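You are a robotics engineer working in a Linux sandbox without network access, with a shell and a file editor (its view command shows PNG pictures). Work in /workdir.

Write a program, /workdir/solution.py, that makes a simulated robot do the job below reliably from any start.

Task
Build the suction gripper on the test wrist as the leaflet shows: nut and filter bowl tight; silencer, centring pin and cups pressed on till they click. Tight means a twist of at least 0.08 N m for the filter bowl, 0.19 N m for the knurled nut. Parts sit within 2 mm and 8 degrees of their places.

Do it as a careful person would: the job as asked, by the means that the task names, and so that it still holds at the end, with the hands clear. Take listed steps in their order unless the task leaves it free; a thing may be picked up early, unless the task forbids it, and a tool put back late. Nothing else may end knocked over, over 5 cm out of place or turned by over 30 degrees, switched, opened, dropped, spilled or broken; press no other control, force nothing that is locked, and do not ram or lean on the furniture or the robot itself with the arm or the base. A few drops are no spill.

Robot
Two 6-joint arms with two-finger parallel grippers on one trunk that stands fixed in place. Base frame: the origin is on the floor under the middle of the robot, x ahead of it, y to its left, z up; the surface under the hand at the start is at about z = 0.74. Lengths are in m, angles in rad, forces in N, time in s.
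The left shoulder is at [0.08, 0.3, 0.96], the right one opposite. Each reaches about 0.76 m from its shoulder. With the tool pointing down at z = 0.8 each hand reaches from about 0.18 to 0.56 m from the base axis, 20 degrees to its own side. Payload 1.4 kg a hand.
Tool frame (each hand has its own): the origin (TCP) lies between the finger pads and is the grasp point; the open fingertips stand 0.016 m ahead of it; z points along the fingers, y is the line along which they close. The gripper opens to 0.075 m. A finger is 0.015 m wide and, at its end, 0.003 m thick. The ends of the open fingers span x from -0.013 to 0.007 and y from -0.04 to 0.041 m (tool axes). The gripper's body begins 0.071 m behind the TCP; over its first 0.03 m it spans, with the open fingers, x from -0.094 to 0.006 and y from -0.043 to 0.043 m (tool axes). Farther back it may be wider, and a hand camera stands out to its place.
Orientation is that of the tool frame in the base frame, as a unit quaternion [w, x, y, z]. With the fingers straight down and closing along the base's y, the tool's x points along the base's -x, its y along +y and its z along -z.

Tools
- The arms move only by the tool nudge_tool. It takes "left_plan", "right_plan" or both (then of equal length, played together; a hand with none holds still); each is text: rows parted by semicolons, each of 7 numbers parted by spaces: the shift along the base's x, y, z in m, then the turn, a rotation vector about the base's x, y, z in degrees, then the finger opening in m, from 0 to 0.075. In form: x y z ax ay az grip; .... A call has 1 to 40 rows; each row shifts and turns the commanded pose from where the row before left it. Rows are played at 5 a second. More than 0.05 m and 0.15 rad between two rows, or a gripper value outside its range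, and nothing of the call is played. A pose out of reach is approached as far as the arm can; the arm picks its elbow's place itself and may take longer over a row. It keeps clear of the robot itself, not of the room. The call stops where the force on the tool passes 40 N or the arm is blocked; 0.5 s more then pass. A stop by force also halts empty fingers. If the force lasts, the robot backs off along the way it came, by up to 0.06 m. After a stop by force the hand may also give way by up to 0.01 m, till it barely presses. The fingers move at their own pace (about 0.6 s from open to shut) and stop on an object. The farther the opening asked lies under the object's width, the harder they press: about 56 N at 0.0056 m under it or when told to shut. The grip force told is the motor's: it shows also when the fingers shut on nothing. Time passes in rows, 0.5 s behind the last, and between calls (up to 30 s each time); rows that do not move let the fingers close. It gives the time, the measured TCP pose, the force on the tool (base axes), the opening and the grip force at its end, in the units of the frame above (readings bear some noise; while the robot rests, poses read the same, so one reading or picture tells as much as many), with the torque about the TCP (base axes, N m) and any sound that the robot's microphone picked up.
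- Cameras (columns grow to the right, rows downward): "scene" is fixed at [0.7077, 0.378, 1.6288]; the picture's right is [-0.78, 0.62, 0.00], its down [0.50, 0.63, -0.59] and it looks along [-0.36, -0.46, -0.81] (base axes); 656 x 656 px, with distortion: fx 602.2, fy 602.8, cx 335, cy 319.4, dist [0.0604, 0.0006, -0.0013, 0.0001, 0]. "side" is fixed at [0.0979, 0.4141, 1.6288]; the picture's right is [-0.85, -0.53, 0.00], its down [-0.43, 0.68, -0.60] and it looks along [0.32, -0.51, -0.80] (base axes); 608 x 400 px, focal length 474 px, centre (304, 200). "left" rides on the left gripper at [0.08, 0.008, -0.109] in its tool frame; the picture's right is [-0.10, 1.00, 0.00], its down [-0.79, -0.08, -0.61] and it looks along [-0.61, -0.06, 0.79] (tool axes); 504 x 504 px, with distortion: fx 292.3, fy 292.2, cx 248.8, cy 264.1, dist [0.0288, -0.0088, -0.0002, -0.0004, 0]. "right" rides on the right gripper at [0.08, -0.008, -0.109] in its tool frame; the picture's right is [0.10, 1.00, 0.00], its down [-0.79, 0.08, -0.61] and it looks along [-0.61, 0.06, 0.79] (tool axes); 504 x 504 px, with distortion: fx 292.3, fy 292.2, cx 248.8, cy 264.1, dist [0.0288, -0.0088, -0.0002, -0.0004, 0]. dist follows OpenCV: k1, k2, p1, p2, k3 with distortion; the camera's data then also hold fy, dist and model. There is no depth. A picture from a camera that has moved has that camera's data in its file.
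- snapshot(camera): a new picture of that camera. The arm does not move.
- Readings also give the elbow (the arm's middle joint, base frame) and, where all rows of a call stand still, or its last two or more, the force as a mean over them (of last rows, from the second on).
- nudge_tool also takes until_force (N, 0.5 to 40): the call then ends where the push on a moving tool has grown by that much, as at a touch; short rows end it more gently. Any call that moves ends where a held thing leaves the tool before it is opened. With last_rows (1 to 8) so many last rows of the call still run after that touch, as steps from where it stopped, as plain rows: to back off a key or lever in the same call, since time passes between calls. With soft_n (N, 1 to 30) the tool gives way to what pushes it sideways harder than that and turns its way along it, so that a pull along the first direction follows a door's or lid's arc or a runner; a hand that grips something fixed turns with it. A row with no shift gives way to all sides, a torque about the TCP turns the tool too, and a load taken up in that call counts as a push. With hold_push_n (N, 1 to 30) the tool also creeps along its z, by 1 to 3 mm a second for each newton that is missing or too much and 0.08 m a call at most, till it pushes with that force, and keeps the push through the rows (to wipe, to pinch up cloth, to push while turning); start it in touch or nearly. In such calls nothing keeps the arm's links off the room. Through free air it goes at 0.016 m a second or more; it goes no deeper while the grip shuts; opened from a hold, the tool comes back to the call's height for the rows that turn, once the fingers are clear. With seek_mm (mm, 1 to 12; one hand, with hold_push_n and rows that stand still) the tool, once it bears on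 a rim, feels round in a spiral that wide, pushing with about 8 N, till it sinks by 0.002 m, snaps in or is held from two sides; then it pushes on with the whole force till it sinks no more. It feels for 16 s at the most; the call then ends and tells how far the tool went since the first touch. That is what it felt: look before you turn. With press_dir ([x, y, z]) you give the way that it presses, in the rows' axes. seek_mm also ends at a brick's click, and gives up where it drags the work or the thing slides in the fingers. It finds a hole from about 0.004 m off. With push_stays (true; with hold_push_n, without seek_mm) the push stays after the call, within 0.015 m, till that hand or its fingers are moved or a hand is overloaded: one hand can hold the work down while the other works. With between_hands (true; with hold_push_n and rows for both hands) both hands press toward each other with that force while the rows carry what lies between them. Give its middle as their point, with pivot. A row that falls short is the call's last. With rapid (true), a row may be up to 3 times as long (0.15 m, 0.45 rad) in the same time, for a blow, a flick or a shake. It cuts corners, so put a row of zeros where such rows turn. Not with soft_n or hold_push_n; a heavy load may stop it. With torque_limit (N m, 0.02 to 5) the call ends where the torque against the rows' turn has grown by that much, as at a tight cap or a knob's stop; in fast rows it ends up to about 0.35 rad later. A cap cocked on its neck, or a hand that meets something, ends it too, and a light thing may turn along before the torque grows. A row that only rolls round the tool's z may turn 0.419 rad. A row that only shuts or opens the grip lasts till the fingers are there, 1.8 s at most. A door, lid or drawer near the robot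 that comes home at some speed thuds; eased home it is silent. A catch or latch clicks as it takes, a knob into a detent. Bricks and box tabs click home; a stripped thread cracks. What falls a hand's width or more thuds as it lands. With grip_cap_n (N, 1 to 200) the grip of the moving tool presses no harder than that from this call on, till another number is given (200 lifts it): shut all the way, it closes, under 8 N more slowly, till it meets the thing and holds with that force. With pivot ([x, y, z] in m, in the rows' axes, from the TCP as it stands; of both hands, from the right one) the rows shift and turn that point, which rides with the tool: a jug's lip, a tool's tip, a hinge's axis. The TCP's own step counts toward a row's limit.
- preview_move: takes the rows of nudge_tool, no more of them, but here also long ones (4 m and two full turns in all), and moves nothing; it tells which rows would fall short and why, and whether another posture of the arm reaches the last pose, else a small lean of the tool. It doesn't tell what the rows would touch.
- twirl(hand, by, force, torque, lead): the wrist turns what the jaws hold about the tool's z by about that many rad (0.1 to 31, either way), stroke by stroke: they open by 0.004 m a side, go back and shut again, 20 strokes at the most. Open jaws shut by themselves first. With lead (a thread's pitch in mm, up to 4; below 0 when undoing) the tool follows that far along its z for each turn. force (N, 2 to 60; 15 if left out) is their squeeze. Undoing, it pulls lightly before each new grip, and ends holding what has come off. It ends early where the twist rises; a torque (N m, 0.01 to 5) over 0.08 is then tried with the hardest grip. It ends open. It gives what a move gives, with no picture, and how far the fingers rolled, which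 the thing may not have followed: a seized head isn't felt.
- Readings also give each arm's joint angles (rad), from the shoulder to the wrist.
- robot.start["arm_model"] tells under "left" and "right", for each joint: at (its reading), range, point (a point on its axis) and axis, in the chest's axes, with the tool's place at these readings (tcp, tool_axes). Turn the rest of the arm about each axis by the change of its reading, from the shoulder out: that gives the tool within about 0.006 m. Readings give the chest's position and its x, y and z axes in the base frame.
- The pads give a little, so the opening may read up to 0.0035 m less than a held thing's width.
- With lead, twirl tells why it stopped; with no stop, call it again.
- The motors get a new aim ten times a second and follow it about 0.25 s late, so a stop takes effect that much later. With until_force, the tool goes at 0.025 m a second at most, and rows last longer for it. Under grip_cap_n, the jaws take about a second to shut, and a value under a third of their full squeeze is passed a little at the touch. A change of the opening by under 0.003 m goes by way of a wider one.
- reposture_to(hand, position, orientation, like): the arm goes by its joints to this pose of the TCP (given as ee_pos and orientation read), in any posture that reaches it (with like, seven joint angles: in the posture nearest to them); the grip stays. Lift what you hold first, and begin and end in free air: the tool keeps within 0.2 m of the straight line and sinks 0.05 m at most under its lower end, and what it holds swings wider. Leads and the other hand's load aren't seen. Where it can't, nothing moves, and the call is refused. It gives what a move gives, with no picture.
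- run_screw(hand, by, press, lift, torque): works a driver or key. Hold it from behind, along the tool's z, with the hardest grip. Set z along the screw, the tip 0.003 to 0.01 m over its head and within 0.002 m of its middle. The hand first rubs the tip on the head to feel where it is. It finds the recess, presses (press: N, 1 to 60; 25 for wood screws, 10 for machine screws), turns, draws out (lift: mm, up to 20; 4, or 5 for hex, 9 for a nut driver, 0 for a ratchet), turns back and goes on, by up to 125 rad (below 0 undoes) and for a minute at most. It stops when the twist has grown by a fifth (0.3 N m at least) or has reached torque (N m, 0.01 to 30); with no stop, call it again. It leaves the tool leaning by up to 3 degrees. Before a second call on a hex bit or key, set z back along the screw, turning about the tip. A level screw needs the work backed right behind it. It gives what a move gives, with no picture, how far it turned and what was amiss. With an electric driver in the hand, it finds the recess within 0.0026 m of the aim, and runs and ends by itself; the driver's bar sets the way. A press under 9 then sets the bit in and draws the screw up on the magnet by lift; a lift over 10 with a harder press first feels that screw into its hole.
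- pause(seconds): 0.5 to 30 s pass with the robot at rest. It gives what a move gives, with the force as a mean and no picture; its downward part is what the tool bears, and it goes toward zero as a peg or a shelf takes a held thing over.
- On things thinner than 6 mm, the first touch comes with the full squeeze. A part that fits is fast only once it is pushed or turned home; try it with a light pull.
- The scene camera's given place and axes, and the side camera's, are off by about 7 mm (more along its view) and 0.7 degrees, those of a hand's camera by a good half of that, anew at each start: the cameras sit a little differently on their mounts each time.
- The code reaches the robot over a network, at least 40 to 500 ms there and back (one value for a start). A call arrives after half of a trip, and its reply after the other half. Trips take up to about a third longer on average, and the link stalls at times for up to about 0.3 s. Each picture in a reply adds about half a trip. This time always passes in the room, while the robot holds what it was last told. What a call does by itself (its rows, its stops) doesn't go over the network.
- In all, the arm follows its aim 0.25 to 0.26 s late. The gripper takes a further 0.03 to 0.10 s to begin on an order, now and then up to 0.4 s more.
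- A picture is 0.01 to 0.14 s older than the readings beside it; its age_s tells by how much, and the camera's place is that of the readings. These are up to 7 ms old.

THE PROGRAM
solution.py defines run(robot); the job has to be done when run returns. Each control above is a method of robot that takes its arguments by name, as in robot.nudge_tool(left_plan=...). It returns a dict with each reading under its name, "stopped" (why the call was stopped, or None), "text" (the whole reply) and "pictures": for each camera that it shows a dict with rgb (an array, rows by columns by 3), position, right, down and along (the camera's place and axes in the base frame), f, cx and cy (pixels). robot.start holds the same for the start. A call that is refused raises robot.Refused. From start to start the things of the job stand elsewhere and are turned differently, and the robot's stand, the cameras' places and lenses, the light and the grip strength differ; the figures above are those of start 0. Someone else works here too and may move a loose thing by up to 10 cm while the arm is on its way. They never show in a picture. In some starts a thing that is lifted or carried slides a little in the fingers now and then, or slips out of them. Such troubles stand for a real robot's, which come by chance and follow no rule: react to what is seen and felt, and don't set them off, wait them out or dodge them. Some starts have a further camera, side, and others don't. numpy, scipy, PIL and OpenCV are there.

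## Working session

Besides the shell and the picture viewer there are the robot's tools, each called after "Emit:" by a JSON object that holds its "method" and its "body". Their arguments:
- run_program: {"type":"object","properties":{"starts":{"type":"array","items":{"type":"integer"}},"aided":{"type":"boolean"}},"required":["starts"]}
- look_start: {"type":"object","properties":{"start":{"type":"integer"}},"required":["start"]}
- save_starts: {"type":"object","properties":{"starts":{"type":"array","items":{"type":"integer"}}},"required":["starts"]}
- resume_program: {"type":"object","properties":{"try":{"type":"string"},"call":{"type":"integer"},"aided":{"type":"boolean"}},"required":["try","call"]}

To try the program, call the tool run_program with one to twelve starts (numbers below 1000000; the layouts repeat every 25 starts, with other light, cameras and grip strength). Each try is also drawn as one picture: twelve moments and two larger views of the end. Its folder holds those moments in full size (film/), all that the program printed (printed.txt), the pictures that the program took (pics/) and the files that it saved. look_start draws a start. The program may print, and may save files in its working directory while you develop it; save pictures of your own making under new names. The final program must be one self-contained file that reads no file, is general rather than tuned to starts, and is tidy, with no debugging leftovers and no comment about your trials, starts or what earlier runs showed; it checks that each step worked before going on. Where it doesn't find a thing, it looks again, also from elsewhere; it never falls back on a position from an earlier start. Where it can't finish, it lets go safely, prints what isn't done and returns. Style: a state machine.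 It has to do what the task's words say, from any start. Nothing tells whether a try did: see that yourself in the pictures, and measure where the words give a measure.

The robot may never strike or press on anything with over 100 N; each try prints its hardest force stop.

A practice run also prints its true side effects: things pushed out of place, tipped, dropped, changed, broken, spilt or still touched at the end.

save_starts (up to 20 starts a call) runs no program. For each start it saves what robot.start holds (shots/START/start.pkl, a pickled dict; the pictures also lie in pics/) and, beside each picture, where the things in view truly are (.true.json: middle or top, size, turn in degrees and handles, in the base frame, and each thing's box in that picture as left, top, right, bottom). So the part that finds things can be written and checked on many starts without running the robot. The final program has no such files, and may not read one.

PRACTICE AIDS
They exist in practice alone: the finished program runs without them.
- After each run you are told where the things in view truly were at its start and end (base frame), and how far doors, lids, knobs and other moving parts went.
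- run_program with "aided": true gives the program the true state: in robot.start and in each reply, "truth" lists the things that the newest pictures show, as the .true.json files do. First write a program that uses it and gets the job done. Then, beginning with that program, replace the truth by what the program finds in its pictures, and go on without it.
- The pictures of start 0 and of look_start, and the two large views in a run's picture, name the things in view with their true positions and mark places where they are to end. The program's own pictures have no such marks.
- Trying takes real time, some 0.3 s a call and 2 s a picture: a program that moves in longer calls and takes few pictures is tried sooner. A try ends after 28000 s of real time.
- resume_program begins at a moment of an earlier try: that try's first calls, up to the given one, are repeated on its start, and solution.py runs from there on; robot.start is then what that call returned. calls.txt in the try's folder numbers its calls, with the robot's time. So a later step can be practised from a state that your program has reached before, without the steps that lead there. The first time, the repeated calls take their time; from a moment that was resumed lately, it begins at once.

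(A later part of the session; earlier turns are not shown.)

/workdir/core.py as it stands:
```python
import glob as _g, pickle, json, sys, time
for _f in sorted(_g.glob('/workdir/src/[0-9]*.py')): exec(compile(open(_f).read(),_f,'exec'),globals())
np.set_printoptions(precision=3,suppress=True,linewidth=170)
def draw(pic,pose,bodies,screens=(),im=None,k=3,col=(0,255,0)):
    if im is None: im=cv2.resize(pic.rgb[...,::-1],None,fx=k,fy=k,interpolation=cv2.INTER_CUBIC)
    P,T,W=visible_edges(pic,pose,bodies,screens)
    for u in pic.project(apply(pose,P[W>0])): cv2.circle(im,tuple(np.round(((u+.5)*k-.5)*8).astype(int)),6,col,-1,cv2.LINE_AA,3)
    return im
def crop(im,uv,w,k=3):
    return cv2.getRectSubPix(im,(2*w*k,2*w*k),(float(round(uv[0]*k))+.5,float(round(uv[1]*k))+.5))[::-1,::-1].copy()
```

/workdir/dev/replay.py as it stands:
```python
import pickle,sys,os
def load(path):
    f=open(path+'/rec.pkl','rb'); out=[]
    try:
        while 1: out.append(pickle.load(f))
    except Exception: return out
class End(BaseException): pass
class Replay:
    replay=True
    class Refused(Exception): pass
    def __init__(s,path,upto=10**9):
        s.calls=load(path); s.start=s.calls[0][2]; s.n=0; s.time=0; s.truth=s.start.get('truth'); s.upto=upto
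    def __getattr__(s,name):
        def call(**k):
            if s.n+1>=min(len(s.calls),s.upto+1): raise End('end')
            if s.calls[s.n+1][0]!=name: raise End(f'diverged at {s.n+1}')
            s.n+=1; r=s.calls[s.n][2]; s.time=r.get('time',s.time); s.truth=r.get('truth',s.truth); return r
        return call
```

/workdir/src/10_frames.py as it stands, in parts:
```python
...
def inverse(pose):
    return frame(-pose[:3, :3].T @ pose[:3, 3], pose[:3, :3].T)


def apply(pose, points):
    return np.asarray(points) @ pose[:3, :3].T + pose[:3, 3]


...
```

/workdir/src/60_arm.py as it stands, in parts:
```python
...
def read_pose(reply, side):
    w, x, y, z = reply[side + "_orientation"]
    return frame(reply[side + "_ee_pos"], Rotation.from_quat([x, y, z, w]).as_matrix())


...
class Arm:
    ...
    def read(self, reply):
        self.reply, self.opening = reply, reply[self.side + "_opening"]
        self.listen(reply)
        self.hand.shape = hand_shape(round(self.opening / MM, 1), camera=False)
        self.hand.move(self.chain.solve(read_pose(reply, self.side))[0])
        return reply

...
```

```bash
cd /workdir && grep -E "\*|=====|#" runs/024_start47/log.txt | awk '$1>=1225 && $1<=1325' | cut -c1-130 | tail -42;  grep -E "look pin" runs/024_start47/log.txt | tail -12 | cut -c1-170; for s in 34 38 33 41; do grep -E "\* pin|look pin" runs/024_start$s/log.txt | tail -6 | cut -c1-150; done
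```

```text
1226 2501.1 * pin press_home True [ -1.    0.6 138.9   0.2   0.4   0.1] [-4.8, 3.7, 1.1] 
1229 2508.6 * pin press_home True [ -0.8   0.6 138.9   0.   -0.1   0.1] [5.1, -3.3, 6.5] 
1232 2516.5 * pin press_home True [ -0.6   0.5 137.7  -0.1   0.1   0.1] [2.4, -0.9, 16.0] CLICK
1240 2530.5 ===== check True [ -0.2   0.2 137.7   0.1  -0.4  -0.2]
1255 2571.1 ===== carry pin home cost 0.7 left psi 24
1257 2573.6 * pin run True [ -3.1  -0.6 157.3   0.2   0.4   0.1] [-0.6, -0.6, 2.2] 
1259 2576.6 * pin enter True [ -0.5  -1.9 150.2  -0.1  -0.   -0.4] [-1.5, 1.6, 2.2] 
1265 2586.8 * pin enter? True [  0.6  -0.4 144.6   0.   -0.1   1.6] [-2.0, 1.6, 3.1] 
1267 2592.7 * pin enter? True [ -0.6   0.7 137.8   0.4   0.7   1.6] [-3.8, 2.7, 4.7] CLICK
1269 2595.9 * pin lower True [ -0.5   0.7 137.9   0.4   0.2   0.1] [5.9, -5.2, 3.0] CLICK
1271 2599.0 * pin press_home True [ -0.6   0.6 137.9   0.1  -0.2  -0.1] [6.9, -3.6, 4.3] CLICK
1279 2612.4 ===== check True [ -0.1   0.2 137.6  -0.1  -0.9   0.5]
1294 2653.2 ===== carry pin home cost 0.7 left psi 25
1296 2656.2 * pin run True [  1.   -1.3 163.8  -0.3  -0.1   0.4] [0.7, -0.1, 2.4] 
1298 2659.7 * pin enter True [  2.2  -3.3 151.8  -0.4  -0.6  -0.1] [6.4, -4.2, 1.7] 
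1304 2669.8 * pin enter? True [ -0.6   0.1 139.9   0.6   0.3   0.5] [-1.7, 1.3, 2.1] 
1306 2672.8 * pin lower True [  0.2  -0.4 138.3  -0.1   0.   -0.3] [6.3, -5.2, 3.7] 
1308 2675.8 * pin press_home True [  0.3  -0.3 138.4  -0.2  -0.1   0.2] [5.3, -3.2, 4.3] 
1311 2683.6 * pin press_home True [ -0.1  -0.1 137.2   0.    0.1   0. ] [1.6, -2.1, 12.0] CLICK
1319 2697.1 ===== check True [ -0.1   0.1 137.5   0.   -0.3   0. ]
1321 2719.6 ===== TROUBLE the centring pin isn't where it was
1322 2722.6 # forget pin [0.494, 0.0, 0.876] True
1323 2724.7 ===== choose g  
1323 2724.7 ===== survey ['centring pin']
1288 2643.7   look pin:+0.48/102/0 wris:+0.49/267/1 8/8 true [0.493, -0.003, 0.889] [0.877, 0.901] yaw 23.0 tilt 0 err [ 0.8  3.5 -0.6]
1294 2653.2   look pin:+0.56/76/2 wris:+0.50/251/0 9/9 true [0.493, -0.003, 0.919] [0.907, 0.931] yaw 22.0 tilt 0 err [ 0.7  3.6 -0.7]
1296 2656.2   look pin:+0.51/76/0 wris:+0.53/248/0 7/7 true [0.494, -0.004, 0.915] [0.903, 0.927] yaw 37.0 tilt 0 err [ 1.1  3.1 -0.5]
1298 2659.7   look pin:+0.62/76/0 wris:+0.51/258/5 7/7 true [0.495, -0.006, 0.903] [0.891, 0.915] yaw 36.0 tilt 1 err [ 1.2  3.1 -0.5]
1304 2669.8   look pin:+0.55/76/0 wris:+0.49/302/0 7/7 true [0.493, -0.003, 0.891] [0.879, 0.903] yaw 37.0 tilt 1 err [ 0.5  3.3 -0.4]
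1306 2672.8   look pin:+0.57/71/0 wris:+0.51/292/0 7/7 true [0.493, -0.003, 0.89] [0.878, 0.902] yaw 36.0 tilt 0 err [ 1.3  3.  -1. ]
1308 2675.8   look pin:+0.54/71/0 wris:+0.49/298/0 7/7 true [0.493, -0.003, 0.89] [0.878, 0.902] yaw 37.0 tilt 0 err [ 1.3  3.1 -0.9]
1311 2683.6   look pin:+0.51/57/0 wris:+0.49/308/0 7/7 true [0.493, -0.003, 0.889] [0.877, 0.901] yaw 36.0 tilt 0 err [ 1.   3.2 -1.1]
1315 2690.3   look pin:+0.38/102/0 wris:+0.51/223/1 7/7 true [0.493, -0.003, 0.889] [0.877, 0.901] yaw 36.0 tilt 0 err [ 0.7  3.5 -0.7]
1317 2693.4   look pin:+0.50/104/0 wris:+0.57/268/0 6/6 true [0.493, -0.003, 0.889] [0.877, 0.901] yaw 36.0 tilt 0 err [ 0.8  3.4 -0.7]
1319 2697.1   look pin:+0.46/102/0 wris:+0.57/244/0 9/9 true [0.493, -0.003, 0.889] [0.877, 0.901] yaw 36.0 tilt 0 err [ 0.9  3.4 -0.8]
1321 2719.6   look pin:-0.34/103/0 wris:+0.56/292/0 5/6 true [0.493, -0.003, 0.889] [0.877, 0.901] yaw 36.0 tilt 0 err [ 0.9  3.4 -0.8]
727 1617.1   look pin:+0.50/50/0 wris:+0.56/275/0 5/6 mani:-0.32/41/0 true [0.443, -0.353, 0.89] [0.878, 0.902] yaw 41.0 tilt 0 err [ 8.5 -1.8  0. ]
727 1617.1 * pin press_home True [ -0.5   0.  137.9   0.2  -0.1   0.2] [5.7, 0.1, 7.5] 
730 1625.4   look pin:+0.50/45/0 wris:+0.55/276/2 5/6 mani:-0.35/44/0 true [0.443, -0.353, 0.889] [0.877, 0.901] yaw 41.0 tilt 0 err [ 8.8 -1.7 -0.2]
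730 1625.4 * pin press_home True [ -0.1   0.1 136.7   0.3  -0.2   0. ] [1.7, -1.6, 11.4] CLICK
734 1632.1   look pin:-0.33/101/1 wris:+0.58/274/0 4/6 mani:-0.26/41/0 true [0.443, -0.353, 0.889] [0.877, 0.901] yaw 40.0 tilt 0 err [ 8.9 -0.8 -0.9]
736 1635.9   look pin:+0.46/104/2 wris:+0.47/282/1 5/7 mani:-0.37/54/0 cup:-0.33/37/0 true [0.443, -0.353, 0.889] [0.877, 0.901] yaw 40.0 tilt 0 err [
1007 2112.9 * pin press_home True [  0.1  -0.2 137.7   0.2  -0.1   0.2] [-5.3, 3.6, 2.1] 
1010 2120.8   look pin:+0.60/64/0 wris:+0.48/311/0 5/6 mani:-0.35/69/2 true [0.493, -0.003, 0.89] [0.877, 0.902] yaw -108.0 tilt 2 err [ 1.   0.4 -2.1
1010 2120.8 * pin press_home True [  0.4  -0.4 137.5  -0.   -0.5  -0.3] [3.2, -3.5, 6.2] 
1013 2128.6   look pin:+0.55/50/0 wris:+0.46/321/1 5/6 mani:-0.41/52/1 true [0.493, -0.003, 0.889] [0.876, 0.901] yaw -107.0 tilt 1 err [ 1.1  0.4 -2.
1013 2128.6 * pin press_home True [  0.5  -0.3 136.6  -0.1  -0.2   0.2] [-2.6, 2.2, 13.5] CLICK
1017 2135.8   look pin:+0.37/103/0 wris:+0.50/177/1 5/6 mani:-0.35/45/0 true [0.493, -0.003, 0.889] [0.877, 0.901] yaw -109.0 tilt 0 err [ 1.   0.7 -1
804 1555.2 * pin lower True [  0.2  -0.  138.1   0.6  -0.3   0.1] [6.4, 1.1, 3.8] 
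806 1557.7   look pin:+0.56/57/0 wris:+0.60/343/0 6/6 true [0.493, -0.203, 0.89] [0.878, 0.902] yaw 47.0 tilt 0 err [-0.9 -1.6 -1. ]
806 1557.7 * pin press_home True [  0.5  -0.1 138.    0.3  -0.1   0.1] [-5.9, -1.1, 2.7] 
809 1564.8   look pin:+0.47/50/0 wris:+0.61/348/0 6/6 true [0.493, -0.203, 0.889] [0.877, 0.901] yaw 47.0 tilt 0 err [-1.  -1.1 -1.2]
809 1564.8 * pin press_home True [  0.4   0.4 136.8   0.3  -0.3   0. ] [-0.6, 0.0, 11.1] CLICK
813 1570.4   look pin:+0.51/102/0 wris:+0.61/301/0 6/6 true [0.493, -0.203, 0.889] [0.877, 0.901] yaw 47.0 tilt 0 err [-0.7 -0.8 -1.4]
882 1989.0 * pin press_home True [  0.8  -0.1 138.3  -0.1  -0.2  -0.2] [-5.5, 4.1, 3.1] 
885 1996.9   look pin:+0.61/60/0 wris:+0.65/338/0 6/6 true [0.493, 0.097, 0.89] [0.877, 0.902] yaw 29.0 tilt 1 err [ 0.2 -0.  -0.5]
885 1996.9 * pin press_home True [  0.6  -0.2 138.3  -0.2  -0.7   0.1] [6.2, -2.6, 7.6] 
888 2004.8   look pin:+0.61/60/0 wris:+0.65/352/1 6/6 true [0.493, 0.097, 0.889] [0.877, 0.901] yaw 29.0 tilt 0 err [ 0.   0.1 -0.7]
888 2004.8 * pin press_home True [  0.3   0.  137.2   0.3   0.1  -0.2] [-0.9, 0.5, 11.9] CLICK
892 2011.0   look pin:+0.50/102/1 wris:+0.69/284/0 7/7 true [0.493, 0.097, 0.889] [0.877, 0.901] yaw 30.0 tilt 0 err [ 0.3 -0.  -1. ]
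```

```bash
cd /workdir && grep -E "\* cup|check " runs/024_start33/log.txt | awk '$1>815' | cut -c1-120 | tail -24; grep -E "look cup" runs/024_start33/log.txt | tail -1 | cut -c1-150;  for s in 34 38 33 41 47; do echo $s; grep -E "\* (nut|bowl) (stroke|tighten)" runs/024_start$s/log.txt | awk '{printf "%s:%s%s/%s/%s ", substr($4,1,1) substr($5,1,1), substr($6,1,1), $8, $10, $12} END {print ""}' | sed -E 's/(ns|bs):T[0-9.]+\/-?[0-9]\/[0-9]+\/[-0-9.]+ //g' ; done
```

```text
835 1609.9 * cup enter? True [  3.1   0.9 136.    0.1   0.4   0.2] [-4.4, -1.0, 4.5] 
839 1615.2 * cup enter True [ -0.3  -0.2 137.6  -0.1   0.2  -0.3] [8.9, 1.4, 2.0] 
843 1621.8 * cup enter? True [  0.    0.4 132.1   0.3   0.6  -0.1] [-0.1, -0.1, 2.1] 
845 1627.4 * cup enter? True [  0.1   0.1 127.3   0.3   1.3  -0.2] [-8.7, -1.0, 1.3] CLICK
847 1630.3 * cup press_home True [ -0.1   0.2 127.3   0.3  -0.2  -0.1] [6.8, 0.5, 4.1] CLICK
851 1635.8 ===== check True [  0.    0.  126.    0.3  -0.2  -0. ]
863 1660.5 * cup run True [  1.6  -0.5 157.4   0.3  -0.5  -0.1] [4.8, 1.6, 1.1] 
865 1663.7 * cup enter True [  3.6  -0.3 142.    0.2  -0.7  -0.2] [1.1, 0.3, 2.0] 
871 1673.6 * cup enter? True [ -0.   -0.5 134.   -0.1   0.9   1. ] [-5.5, -1.5, -1.1] 
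873 1679.0 * cup enter? True [  0.3   0.3 126.7  -0.1   1.3   1. ] [-3.3, -0.8, 2.8] CLICK
875 1681.7 * cup press_home True [  0.1   0.3 126.5   0.1  -0.4   0.4] [7.8, 0.8, 4.0] CLICK
879 1687.1 ===== check True [  0.    0.  126.    0.3  -0.2   0. ]
892 1709.1 * cup run True [  1.2   0.3 153.2   0.    0.1  -1.3] [6.0, 1.9, 1.6] 
894 1712.4 * cup enter True [  2.2   0.2 139.6   0.   -0.3  -0.6] [5.8, 1.7, 1.0] 
900 1722.0 * cup enter? True [ -1.    0.5 134.2   0.2   0.9   0.2] [-6.1, -1.5, -0.6] 
902 1727.9 * cup enter? True [  0.2   0.4 126.8  -0.1   1.2  -0.1] [-1.3, -0.8, 3.8] CLICK
904 1731.2 * cup press_home True [  0.1   0.8 126.7   0.4  -0.3  -0.2] [5.1, 0.7, 6.0] CLICK
908 1737.0 ===== check True [  0.    0.  126.    0.3  -0.2  -0. ]
921 1766.6 * cup run True [  3.2   4.4 151.1   0.3  -0.4   2.2] [-7.3, -1.6, -1.7] 
923 1769.7 * cup enter True [ -0.6   1.1 138.9   0.2   0.3   0.4] [6.6, 1.5, 1.1] 
929 1779.2 * cup enter? True [ -0.5  -0.3 132.6   0.1   0.6  -0.4] [-0.6, -0.3, 1.3] 
931 1784.7 * cup enter? True [ -0.3  -0.  127.    0.3   0.8  -0.4] [-2.3, 0.3, 5.3] CLICK
933 1787.3 * cup press_home True [ -0.5  -0.1 127.    0.4  -0.2  -0. ] [2.6, 0.8, 3.6] CLICK
937 1793.0 ===== check True [  0.    0.  126.    0.3  -0.2   0. ]
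937 1793.0   look cup:+0.48/134/1 wris:+0.66/387/0 6/6 true [0.468, -0.177, 0.878] [0.867, 0.889] yaw -130.0 tilt 0 err [ -2.7 -52.    0.1]
34
bs:T4.7/229/230/0.06 bs:T3.3/229/230/0.05 bs:T2.3/229/230/0.10 bs:T1.3/229/230/0.07 bs:F0.7/163/230/0.08 bt:T0.7/98/230/0.27 bt:T0.7/98/230/0.28 ns:F7.0/175/230/0.02 nt:T7.0/99/230/0.08 nt:T7.0/100/230/0.05 nt:T7.0/102/230/0.07 nt:T7.0/104/230/0.09 nt:T7.0/106/230/0.07 nt:T7.0/108/230/0.10 nt:T7.0/109/230/0.10 nt:T7.0/111/230/0.13 ns:F6.8/39/230/0.05 nt:T6.8/100/230/0.07 nt:T6.8/102/230/0.09 nt:T6.8/105/230/0.06 nt:T6.8/108/230/0.09 nt:T6.8/110/230/0.06 nt:T6.8/113/230/0.07 nt:T6.8/116/230/0.08 nt:T6.8/119/230/0.05 ns:F6.5/74/230/-0.03 nt:T6.5/101/230/0.05 nt:T6.5/103/230/0.11 nt:T6.5/107/230/0.07 nt:T6.5/110/230/0.06 nt:T6.5/113/230/0.08 nt:T6.5/116/230/0.07 nt:T6.4/119/230/0.08 nt:T6.4/122/230/0.07 ns:T5.6/229/230/0.07 ns:T4.8/230/230/0.08 ns:T4.0/230/230/0.10 ns:T3.2/229/230/0.07 ns:T2.5/229/230/0.09 ns:T1.7/229/230/0.08 ns:T1.0/230/230/0.06 ns:T0.2/229/230/0.20 ns:F0.0/82/230/0.03 nt:T-0.1/98/230/0.47 nt:T-0.1/98/230/0.39 
38
bs:T4.1/179/180/0.05 bs:T3.4/179/180/0.06 bs:T2.7/179/180/0.09 bs:T2.0/178/180/0.08 bs:T1.3/179/180/0.06 bs:T0.6/178/180/0.16 bs:F0.4/12/180/-0.02 bt:T0.4/73/180/0.30 bt:T0.4/73/180/0.46 ns:T8.0/128/130/0.07 ns:F7.6/128/130/-0.05 nt:T7.6/49/130/0.07 nt:T7.6/51/130/0.10 nt:T7.5/54/130/0.10 nt:T7.5/56/130/0.10 nt:T7.5/59/130/0.07 nt:T7.5/61/130/0.11 nt:T7.5/63/130/0.09 nt:T7.5/66/130/0.09 ns:F7.5/5/130/0.03 nt:T7.5/50/130/0.09 nt:T7.5/53/130/0.05 nt:T7.5/56/130/0.07 nt:T7.5/58/130/0.09 nt:T7.4/61/130/0.08 nt:T7.4/64/130/0.10 nt:T7.4/68/130/0.11 nt:T7.4/71/130/0.08 ns:T7.0/129/130/0.08 ns:T6.5/129/130/0.09 ns:F6.4/2/130/-0.03 nt:T6.4/50/130/0.09 nt:T6.4/52/130/0.10 nt:T6.4/55/130/0.08 nt:T6.4/58/130/0.08 nt:T6.4/61/130/0.13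 nt:T6.4/63/130/0.09 nt:T6.4/66/130/0.09 nt:T6.4/69/130/0.09 ns:T5.9/129/130/0.10 ns:T5.5/129/130/0.08 ns:T5.0/129/130/0.10 ns:T4.5/129/130/0.09 ns:F4.5/10/130/0.04 nt:T4.5/51/130/0.09 nt:T4.4/54/130/0.04 nt:T4.4/57/130/0.08 nt:T4.4/60/130/0.10 nt:T4.4/63/130/0.09 nt:T4.4/66/130/0.06 nt:T4.4/69/130/0.11 nt:T4.4/72/130/0.14 ns:T3.9/129/130/0.09 ns:T3.5/129/130/0.10 ns:T2.9/129/130/0.08 ns:T2.4/129/130/0.12 ns:F2.0/108/130/0.04 nt:T2.0/51/130/0.11 nt:T2.0/54/130/0.10 nt:T2.0/58/130/0.09 nt:T2.0/61/130/0.08 nt:T2.0/64/130/0.09 nt:T2.0/67/130/0.08 nt:T2.0/70/130/0.07 nt:T2.0/73/130/0.06 ns:T1.5/129/130/0.05 ns:T1.0/129/130/0.10 ns:F0.9/15/130/0.03 nt:T1.0/51/130/0.12 nt:T0.9/54/130/0.07 nt:T0.9/57/130/0.10 nt:T0.9/60/130/0.08 nt:T0.9/63/130/0.10 nt:T0.9/66/130/0.07 nt:T0.9/69/130/0.08 nt:T0.9/72/130/0.09 ns:F0.4/129/130/0.01 nt:T0.4/50/130/0.35 nt:T0.4/52/130/0.39 nt:T0.4/54/130/0.36 nt:T0.4/56/130/0.39 nt:T0.4/58/130/0.41 nt:T0.4/60/130/0.41 nt:T0.4/62/130/0.40 nt:T0.4/64/130/0.44 ns:F0.4/3/130/0.09 nt:T0.4/50/130/0.38 nt:T0.4/51/130/0.38 nt:T0.4/53/130/0.44 nt:T0.4/54/130/0.38 nt:T0.4/56/130/0.40 nt:T0.4/57/130/0.42 nt:T0.4/59/130/0.43 nt:T0.4/60/130/0.39 ns:F0.4/1/130/0.02 nt:T0.4/48/130/0.35 nt:T0.4/49/130/0.39 nt:T0.4/50/130/0.41 
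33
bs:T3.7/220/220/0.06 bs:T2.8/220/220/0.06 bs:T1.9/220/220/0.08 bs:T1.0/219/220/0.10 bs:F0.0/203/220/0.09 bt:T0.1/93/220/0.08 bt:T0.1/94/220/0.16 bt:T0.0/95/220/0.26 bt:T0.0/95/220/0.33 bt:T0.0/96/220/0.28 ns:T7.7/229/230/0.08 ns:T6.8/228/230/0.08 ns:T5.9/228/230/0.07 ns:T5.1/228/230/0.14 ns:T4.4/228/230/0.12 ns:T3.7/228/230/0.07 ns:F3.7/10/230/0.04 nt:T3.5/100/230/0.07 nt:T3.5/103/230/0.10 nt:T3.5/106/230/0.08 nt:T3.5/109/230/0.11 nt:T3.5/111/230/0.08 nt:T3.5/114/230/0.12 nt:T3.5/117/230/0.07 nt:T3.5/120/230/0.11 ns:T2.7/229/230/0.07 ns:T1.9/229/230/0.05 ns:T1.1/229/230/0.09 ns:F0.4/184/230/0.03 nt:T0.5/97/230/0.43 nt:T0.5/98/230/0.43 
41
bs:T3.9/219/220/0.09 bs:T3.1/219/220/0.06 bs:T2.2/219/220/0.06 bs:T1.3/219/220/0.06 bs:F0.4/201/220/0.08 bt:T0.3/93/220/0.18 bt:T0.3/93/220/0.35 bt:T0.3/94/220/0.40 ns:T7.9/219/220/0.08 ns:F7.8/8/220/-0.01 nt:T7.8/95/220/0.09 nt:T7.8/98/220/0.06 nt:T7.8/101/220/0.07 nt:T7.8/103/220/0.07 nt:T7.7/106/220/0.10 nt:T7.7/109/220/0.02 nt:T7.7/111/220/0.05 nt:T7.7/114/220/0.06 ns:T6.9/219/220/0.07 ns:F6.8/4/220/-0.04 nt:T6.7/95/220/0.05 nt:T6.7/98/220/0.04 nt:T6.7/101/220/0.03 nt:T6.7/104/220/0.05 nt:T6.7/107/220/0.07 nt:T6.7/110/220/0.04 nt:T6.7/113/220/0.06 nt:T6.7/116/220/0.10 ns:T5.9/219/220/0.05 ns:F5.8/5/220/0.01 nt:T5.8/96/220/0.09 nt:T5.8/98/220/0.05 nt:T5.8/101/220/0.04 nt:T5.8/103/220/0.06 nt:T5.8/106/220/0.07 nt:T5.8/109/220/0.05 nt:T5.8/111/220/0.08 nt:T5.8/114/220/0.06 ns:T5.0/219/220/0.08 ns:T4.2/219/220/0.08 ns:T3.5/219/220/0.07 ns:T2.7/219/220/0.05 ns:T2.0/219/220/0.06 ns:F2.0/22/220/-0.07 nt:T1.9/95/220/0.08 nt:T1.9/98/220/0.09 nt:T1.9/101/220/0.09 nt:T1.9/104/220/0.09 nt:T1.9/107/220/0.07 nt:T1.9/109/220/0.06 nt:T1.9/112/220/0.05 nt:T1.9/115/220/0.05 ns:T1.1/220/220/0.08 ns:F0.6/145/220/-0.04 nt:T0.6/93/220/0.42 nt:T0.6/94/220/0.46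 
47
bs:T4.1/219/220/0.09 bs:T3.2/219/220/0.08 bs:T2.2/219/220/0.12 bs:T1.3/219/220/0.04 bs:F0.5/201/220/0.10 bt:T0.4/93/220/0.28 bt:T0.4/93/220/0.30 ns:T8.2/129/130/0.04 ns:T7.7/128/130/0.09 ns:T7.2/128/130/0.10 ns:T6.7/129/130/0.10 ns:T6.2/129/130/0.05 ns:T5.8/128/130/0.07 ns:T5.3/128/130/0.05 ns:T4.8/129/130/0.10 ns:T4.3/129/130/0.07 ns:T3.8/128/130/0.12 ns:T3.3/129/130/0.08 ns:T2.9/128/130/0.07 ns:T2.4/129/130/0.07 ns:T2.0/129/130/0.08 ns:T1.6/129/130/0.10 ns:T1.2/128/130/0.09 ns:F1.1/4/130/0.03 nt:T1.1/51/130/0.06 nt:T1.1/54/130/0.08 nt:T1.1/57/130/0.09 nt:T1.1/60/130/0.09 nt:T1.1/63/130/0.06 nt:T1.1/66/130/0.07 nt:T1.1/69/130/0.10 nt:T1.0/72/130/0.08 ns:T0.6/129/130/0.33 nt:T0.6/50/130/0.29 nt:T0.6/52/130/0.34 nt:T0.6/53/130/0.37 nt:T0.6/55/130/0.35 nt:T0.6/57/130/0.31 nt:T0.6/59/130/0.40 nt:T0.6/61/130/0.36 nt:T0.6/62/130/0.38 ns:F0.6/6/130/0.01 nt:T0.5/49/130/0.43 nt:T0.5/50/130/0.42 nt:T0.5/52/130/0.43 nt:T0.5/53/130/0.39 nt:T0.5/54/130/0.43 nt:T0.5/56/130/0.48 nt:T0.5/57/130/0.45 nt:T0.5/58/130/0.46 ns:F0.5/2/130/0.00 nt:T0.5/49/130/0.45 nt:T0.5/50/130/0.44 nt:T0.5/52/130/0.46 nt:T0.5/53/130/0.46 nt:T0.5/54/130/0.43 nt:T0.5/55/130/0.47 
```

```bash
cd /workdir && awk '$1>=62 && $1<=75' runs/024_start45/log.txt | cut -c1-170; export OMP_NUM_THREADS=1; cat > dev/rel.py <<'E'
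"""true pose of the held part relative to the read TCP through every carry: prints jumps"""
exec(open('/workdir/core.py').read()); exec(open('/workdir/dev/replay.py').read())
for run in sys.argv[1:]:
    C=load(run); out=[]
    for side in ('left','right'):
        last=None
        for n,(name,k,r) in enumerate(C):
            if name=='snapshot' or 'truth' not in r: continue
            if not (r[side+'_opening']>.008 and r[side+'_finger_force']>25): last=None; continue
            T=read_pose(r,side); t=min(r['truth'],key=lambda t:np.linalg.norm(np.array(t['centre'])-T[:3,3]),default=None)
            if not t or np.linalg.norm(np.array(t['centre'])-T[:3,3])>.04: continue
            p=apply(inverse(T),np.array(t['centre']))*1000
            if last and last[0]==t['name'] and np.linalg.norm(p-last[1])>3.5: out.append((n,t['name'].split()[-1],(p-last[1]).round().astype(int).tolist(),'z%.3f'%t['centre'][2]))
            last=(t['name'],p)
    print(run[-7:],sorted(out))
E
python dev/rel.py runs/024_start*
```

```text
62 143.7   look coup:+0.65/237/0  3/3 true [0.564, 0.282, 0.749] [0.74, 0.759] yaw 100.0 tilt 0 err [-0.   2.2 -0.9]
63 146.5     follow take 6 l lag [-8, 27, 7, -9, -4, -9] F [0.2, -0.3, 2.1] T [0.05, 0.06, 0.08] op 70.1/0  
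64 148.2     inch trim 5 l lag [-8, 21, 11, -10, -12, -12] F [-2.0, -0.4, 2.1] T [0.09, 0.09, 0.04] op 70.1/0  
65 150.0     inch trim 5 l lag [7, 16, -24, 20, 14, 13] F [-6.4, 0.8, 0.2] T [0.03, -0.05, -0.03] op 70.1/0  
66 151.7     inch trim 5 l lag [6, 13, -16, 15, 12, 13] F [-7.1, 1.5, -0.5] T [-0.04, -0.06, -0.05] op 70.1/0  
67 151.7   look coup:+0.61/236/0  3/3 true [0.564, 0.282, 0.749] [0.74, 0.759] yaw 100.0 tilt 0 err [ 0.1  2.2 -0.9]
68 153.8     relax grip 3 l lag [3, 16, -24, 12, 6, 2] F [-3.6, 0.6, 0.8] T [-0.03, 0.01, 0.01] op 70.1/0  
69 155.4     set_grip relax 1 l lag [2, 11, -16, 5, 4, 1] F [-3.5, 1.0, 0.1] T [0.02, -0.01, 0.03] op 54.7/57  
70 157.6     follow lift 7 l lag [-6, -33, -37, 23, 2, -9] F [-0.7, -0.2, -3.6] T [-0.04, -0.07, 0.06] op 54.7/57  
71 157.6   look coup:+0.56/216/1  3/3 true [0.561, 0.282, 0.77] [0.76, 0.78] yaw 100.0 tilt 1 err [ 0.5  2.3 -2.3]
71 157.6 ===== carry coup aside cost 2.9 left psi 14
74 166.9     follow travel_to 28 l lag [-1, 5, -10, 6, -1, -1] F [-1.3, 0.3, -1.0] T [-0.01, 0.02, 0.0] op 0.0/40  
74 166.9 ===== TROUBLE stopped in row 9 (left hand): the held thing left the tool; the commanded pose is now the measured one
75 168.2     relax recover 3 l lag [-1, 2, -15, 6, 3, 0] F [1.4, 0.0, -0.8] T [-0.01, 0.04, 0.0] op 0.0/40  
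75 168.2 # forget coup [0.541, 0.245, 0.8] True
start33 [(56, 'coupling', [-1, 6, 2], 'z0.780'), (77, 'coupling', [-2, 5, -2], 'z0.912'), (132, 'body', [0, 3, 2], 'z0.784'), (134, 'body', [-4, 1, -4], 'z0.919'), (169, 'element', [-3, -6, -1], 'z0.875'), (197, 'cartridge', [-2, 4, 0], 'z0.776'), (217, 'cartridge', [-3, -5, -1], 'z0.857'), (247, 'bowl', [-3, 2, -1], 'z0.887'), (341, 'silencer', [-2, 6, -2], 'z0.875'), (371, 'manifold', [-4, 5, 0], 'z0.910'), (454, 'stem', [-3, -6, 0], 'z0.879'), (520, 'plate', [1, 6, -3], 'z0.907'), (726, 'pin', [0, 4, 0], 'z0.918'), (828, 'pin', [-4, 0, 1], 'z0.889'), (829, 'pin', [4, -4, 5], 'z0.889'), (830, 'pin', [-3, 4, -4], 'z0.889'), (837, 'pin', [-2, 5, 7], 'z0.889'), (838, 'pin', [0, -1, -6], 'z0.889'), (842, 'pin', [-2, 0, -8], 'z0.889'), (844, 'pin', [-1, 0, -5], 'z0.889'), (862, 'cup', [1, 4, 0], 'z0.908'), (928, 'pin', [-2, -1, -6], 'z0.889')]
start34 [(59, 'coupling', [-1, 5, 2], 'z0.911'), (87, 'body', [-11, 9, -5], 'z0.922'), (113, 'element', [4, -17, -2], 'z0.876'), (142, 'cartridge', [-5, -9, -2], 'z0.860'), (166, 'bowl', [-5, -18, -3], 'z0.884'), (198, 'bowl', [9, -1, -2], 'z0.849'), (199, 'bowl', [-4, -1, 2], 'z0.849'), (209, 'bowl', [7, -1, -2], 'z0.848'), (220, 'bowl', [8, -2, -2], 'z0.847'), (232, 'bowl', [6, -3, -2], 'z0.846'), (243, 'bowl', [7, 0, -3], 'z0.846'), (269, 'silencer', [-2, -8, -2], 'z0.873'), (299, 'manifold', [-6, 14, 2], 'z0.906'), (333, 'stem', [2, 2, -3], 'z0.882'), (363, 'stem', [-1, -3, -2], 'z0.879'), (391, 'stem', [-6, 8, 0], 'z0.880'), (419, 'stem', [-2, -4, -1], 'z0.881'), (456, 'plate', [-7, 10, -2], 'z0.906'), (496, 'nut', [-3, 4, -4], 'z0.910'), (524, 'nut', [11, 2, -4], 'z0.870'), (549, 'nut', [3, 3, -1], 'z0.870'), (573, 'nut', [4, 5, -2], 'z0.870'), (597, 'nut', [13, -1, -3], 'z0.869'),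 (598, 'nut', [-3, -2, 1], 'z0.869'), (607, 'nut', [14, -2, -3], 'z0.868'), (608, 'nut', [-4, -2, 1], 'z0.868'), (617, 'nut', [13, -2, -4], 'z0.867'), (618, 'nut', [-4, -2, 1], 'z0.867'), (627, 'nut', [12, -2, -5], 'z0.867'), (628, 'nut', [-3, -2, 1], 'z0.867'), (638, 'nut', [11, -2, -3], 'z0.866'), (639, 'nut', [-3, -2, 1], 'z0.866'), (649, 'nut', [12, -2, -3], 'z0.865'), (650, 'nut', [-3, -2, 1], 'z0.865'), (659, 'nut', [12, -2, -3], 'z0.864'), (660, 'nut', [-3, -2, 1], 'z0.864'), (670, 'nut', [11, -2, -3], 'z0.863'), (671, 'nut', [-3, -2, 1], 'z0.863'), (682, 'nut', [3, 3, -3], 'z0.863'), (713, 'pin', [-3, -2, 1], 'z0.914'), (747, 'cup', [-3, -3, -2], 'z0.901'), (803, 'cup', [4, -4, -4], 'z0.901')]
start38 [(93, 'coupling', [-1, -3, -1], 'z0.908'), (189, 'element', [-4, 0, 3], 'z0.874'), (249, 'bowl', [-4, 12, 2], 'z0.890'), (254, 'bowl', [-3, -3, 4], 'z0.883'), (291, 'bowl', [2, 3, -2], 'z0.849'), (315, 'bowl', [1, 3, -1], 'z0.846'), (357, 'silencer', [5, -2, -6], 'z0.873'), (445, 'stem', [1, 4, 1], 'z0.788'), (466, 'stem', [-2, -3, -2], 'z0.879'), (495, 'stem', [-1, 5, 3], 'z0.880'), (521, 'stem', [-3, 6, 1], 'z0.880'), (586, 'nut', [1, 0, 4], 'z0.909'), (670, 'nut', [-3, 1, 2], 'z0.869'), (737, 'nut', [-3, 1, 2], 'z0.867'), (769, 'nut', [-3, 1, 2], 'z0.866'), (950, 'pin', [-4, 7, 3], 'z0.907'), (1014, 'pin', [3, 1, 2], 'z0.889'), (1066, 'pin', [5, 0, 3], 'z0.889'), (1068, 'pin', [-7, 1, -10], 'z0.889'), (1088, 'cup', [-3, -5, -3], 'z0.903'), (1090, 'cup', [-1, 4, -2], 'z0.892')]
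start41 [(64, 'coupling', [-1, 4, 3], 'z0.911'), (74, 'coupling', [-1, 4, 1], 'z0.816'), (95, 'body', [4, 0, -1], 'z0.926'), (135, 'element', [1, 4, 1], 'z0.875'), (196, 'bowl', [3, -3, -3], 'z0.887'), (251, 'bowl', [9, -2, 1], 'z0.849'), (261, 'bowl', [7, -2, 1], 'z0.848'), (271, 'bowl', [8, -3, 1], 'z0.847'), (281, 'bowl', [7, -2, 0], 'z0.847'), (323, 'silencer', [3, -2, -1], 'z0.875'), (352, 'manifold', [1, -7, -1], 'z0.910'), (383, 'stem', [-3, -4, 3], 'z0.883'), (389, 'stem', [1, -3, 2], 'z0.853'), (436, 'stem', [-1, 5, 0], 'z0.879'), (464, 'stem', [6, -6, 3], 'z0.873'), (555, 'nut', [8, -2, -2], 'z0.870'), (591, 'nut', [10, -3, -2], 'z0.869'), (592, 'nut', [-3, -1, 1], 'z0.869'), (628, 'nut', [10, -2, -3], 'z0.868'), (663, 'nut', [9, -2, -2], 'z0.868'), (674, 'nut', [12, -1, -2], 'z0.867'), (675, 'nut', [-4, 0, 0], 'z0.867'), (684, 'nut', [9, -2, -2], 'z0.866'), (694, 'nut', [9, -3, -2], 'z0.865'), (704, 'nut', [9, -3, -3], 'z0.865'), (715, 'nut', [2, 3, 1], 'z0.864'), (740, 'nut', [10, -2, -2], 'z0.864'), (741, 'nut', [-4, 0, 0], 'z0.864'), (750, 'nut', [9, 3, -1], 'z0.863'), (776, 'pin', [5, -3, 1], 'z0.779'), (800, 'pin', [-2, -2, -1], 'z0.913'), (879, 'pin', [0, 3, 1], 'z0.890'), (905, 'cup', [-7, -1, -2], 'z0.903'), (907, 'cup', [1, 3, 1], 'z0.891'), (931, 'cup', [-7, -2, -2], 'z0.901'), (992, 'pin', [-4, 4, -3], 'z0.889'), (996, 'pin', [-2, 1, -5], 'z0.889'), (998, 'pin', [-1, -1, -8], 'z0.889'), (1024, 'pin', [-3, -1, -4], 'z0.889'), (1026, 'pin', [-4, -1, -7], 'z0.889')]
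start42 [(99, 'body', [3, 3, 2], 'z0.772'), (101, 'body', [4, 7, -6], 'z0.923'), (117, 'body', [3, -1, 0], 'z0.829'), (163, 'cartridge', [0, -6, 0], 'z0.862'), (193, 'bowl', [1, -8, -1], 'z0.883'), (205, 'bowl', [1, 3, 1], 'z0.851'), (304, 'silencer', [0, -5, 0], 'z0.877'), (331, 'manifold', [-1, 2, 3], 'z0.775'), (333, 'manifold', [-3, -8, 0], 'z0.770'), (353, 'manifold', [-1, -3, -2], 'z0.770'), (440, 'manifold', [0, 1, 3], 'z0.774'), (442, 'manifold', [-2, -3, -2], 'z0.771'), (508, 'manifold', [-1, 3, 0], 'z0.747')]
start45 [(93, 'coupling', [-5, -5, 1], 'z0.773'), (114, 'coupling', [-10, 1, 2], 'z0.913'), (144, 'body', [2, 2, 3], 'z0.785'), (146, 'body', [-6, 2, -3], 'z0.930'), (156, 'body', [-2, 3, 1], 'z0.840'), (177, 'element', [4, -2, 0], 'z0.877'), (218, 'cartridge', [-3, 5, 0], 'z0.862'), (295, 'cartridge', [1, -3, 2], 'z0.830'), (297, 'cartridge', [-1, 2, -3], 'z0.830'), (316, 'bowl', [1, -3, 2], 'z0.777'), (318, 'bowl', [0, -9, -3], 'z0.890'), (342, 'bowl', [-10, -3, 4], 'z0.850'), (351, 'bowl', [-12, -3, 7], 'z0.849'), (359, 'bowl', [-11, -2, 6], 'z0.848'), (367, 'bowl', [-12, -3, 6], 'z0.848'), (375, 'bowl', [-10, -4, 6], 'z0.847'), (383, 'bowl', [-12, -2, 6], 'z0.847'), (391, 'bowl', [-12, -2, 7], 'z0.846'), (399, 'bowl', [-11, -2, 4], 'z0.846'), (526, 'manifold', [6, -8, -6], 'z0.929'), (560, 'stem', [0, -5, 0], 'z0.885'), (631, 'stem', [0, -4, 1], 'z0.895'), (659, 'stem', [-1, -10, -1], 'z0.878'), (689, 'plate', [0, -4, -1], 'z0.767'), (759, 'plate', [-5, -2, 2], 'z0.768'), (799, 'plate', [1, 3, 1], 'z0.770'), (839, 'plate', [-5, -2, 1], 'z0.766')]
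start46 [(325, 'manifold', [-1, 0, -3], 'z0.914'), (483, 'plate', [-2, 1, -3], 'z0.908')]
start47 [(63, 'coupling', [-2, -3, -1], 'z0.774'), (83, 'coupling', [-1, 5, 2], 'z0.913'), (115, 'body', [3, -2, -3], 'z0.787'), (169, 'element', [-4, -2, -3], 'z0.874'), (254, 'bowl', [7, 1, -3], 'z0.849'), (266, 'bowl', [5, 2, -2], 'z0.848'), (276, 'bowl', [4, 3, -2], 'z0.847'), (286, 'bowl', [4, 2, -2], 'z0.846'), (308, 'bowl', [-3, 3, -2], 'z0.846'), (383, 'silencer', [-4, -1, -5], 'z0.842'), (385, 'silencer', [8, 2, 7], 'z0.842'), (402, 'manifold', [-2, -5, -1], 'z0.772'), (442, 'manifold', [-2, 3, 3], 'z0.904'), (478, 'stem', [-6, 4, -3], 'z0.879'), (680, 'nut', [4, -1, 1], 'z0.870'), (688, 'nut', [6, -2, -1], 'z0.870'), (706, 'nut', [6, -2, 0], 'z0.869'), (714, 'nut', [5, -1, -1], 'z0.869'), (722, 'nut', [4, -1, 1], 'z0.868'), (730, 'nut', [5, -2, -1], 'z0.868'), (738, 'nut', [4, -1, 1], 'z0.867'), (746, 'nut', [6, -2, -1], 'z0.867'), (754, 'nut', [3, 0, 1], 'z0.866'), (762, 'nut', [5, -2, -1], 'z0.866'), (770, 'nut', [5, -1, -1], 'z0.866'), (778, 'nut', [3, 0, 1], 'z0.865'), (796, 'nut', [4, -1, 1], 'z0.864'), (804, 'nut', [4, 0, 0], 'z0.864'), (837, 'nut', [3, 0, 1], 'z0.863'), (917, 'pin', [-1, 7, 1], 'z0.916'), (998, 'pin', [3, 1, 2], 'z0.889'), (1042, 'pin', [3, 1, 2], 'z0.889'), (1063, 'pin', [2, 3, 1], 'z0.908'), (1065, 'pin', [-1, -3, 0], 'z0.900'), (1100, 'pin', [0, 4, 0], 'z0.909'), (1102, 'pin', [1, -4, 1], 'z0.902'), (1139, 'pin', [1, 4, -1], 'z0.897'), (1194, 'pin', [3, -2, 4], 'z0.889'), (1233, 'pin', [3, 0, 3], 'z0.889')]
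```

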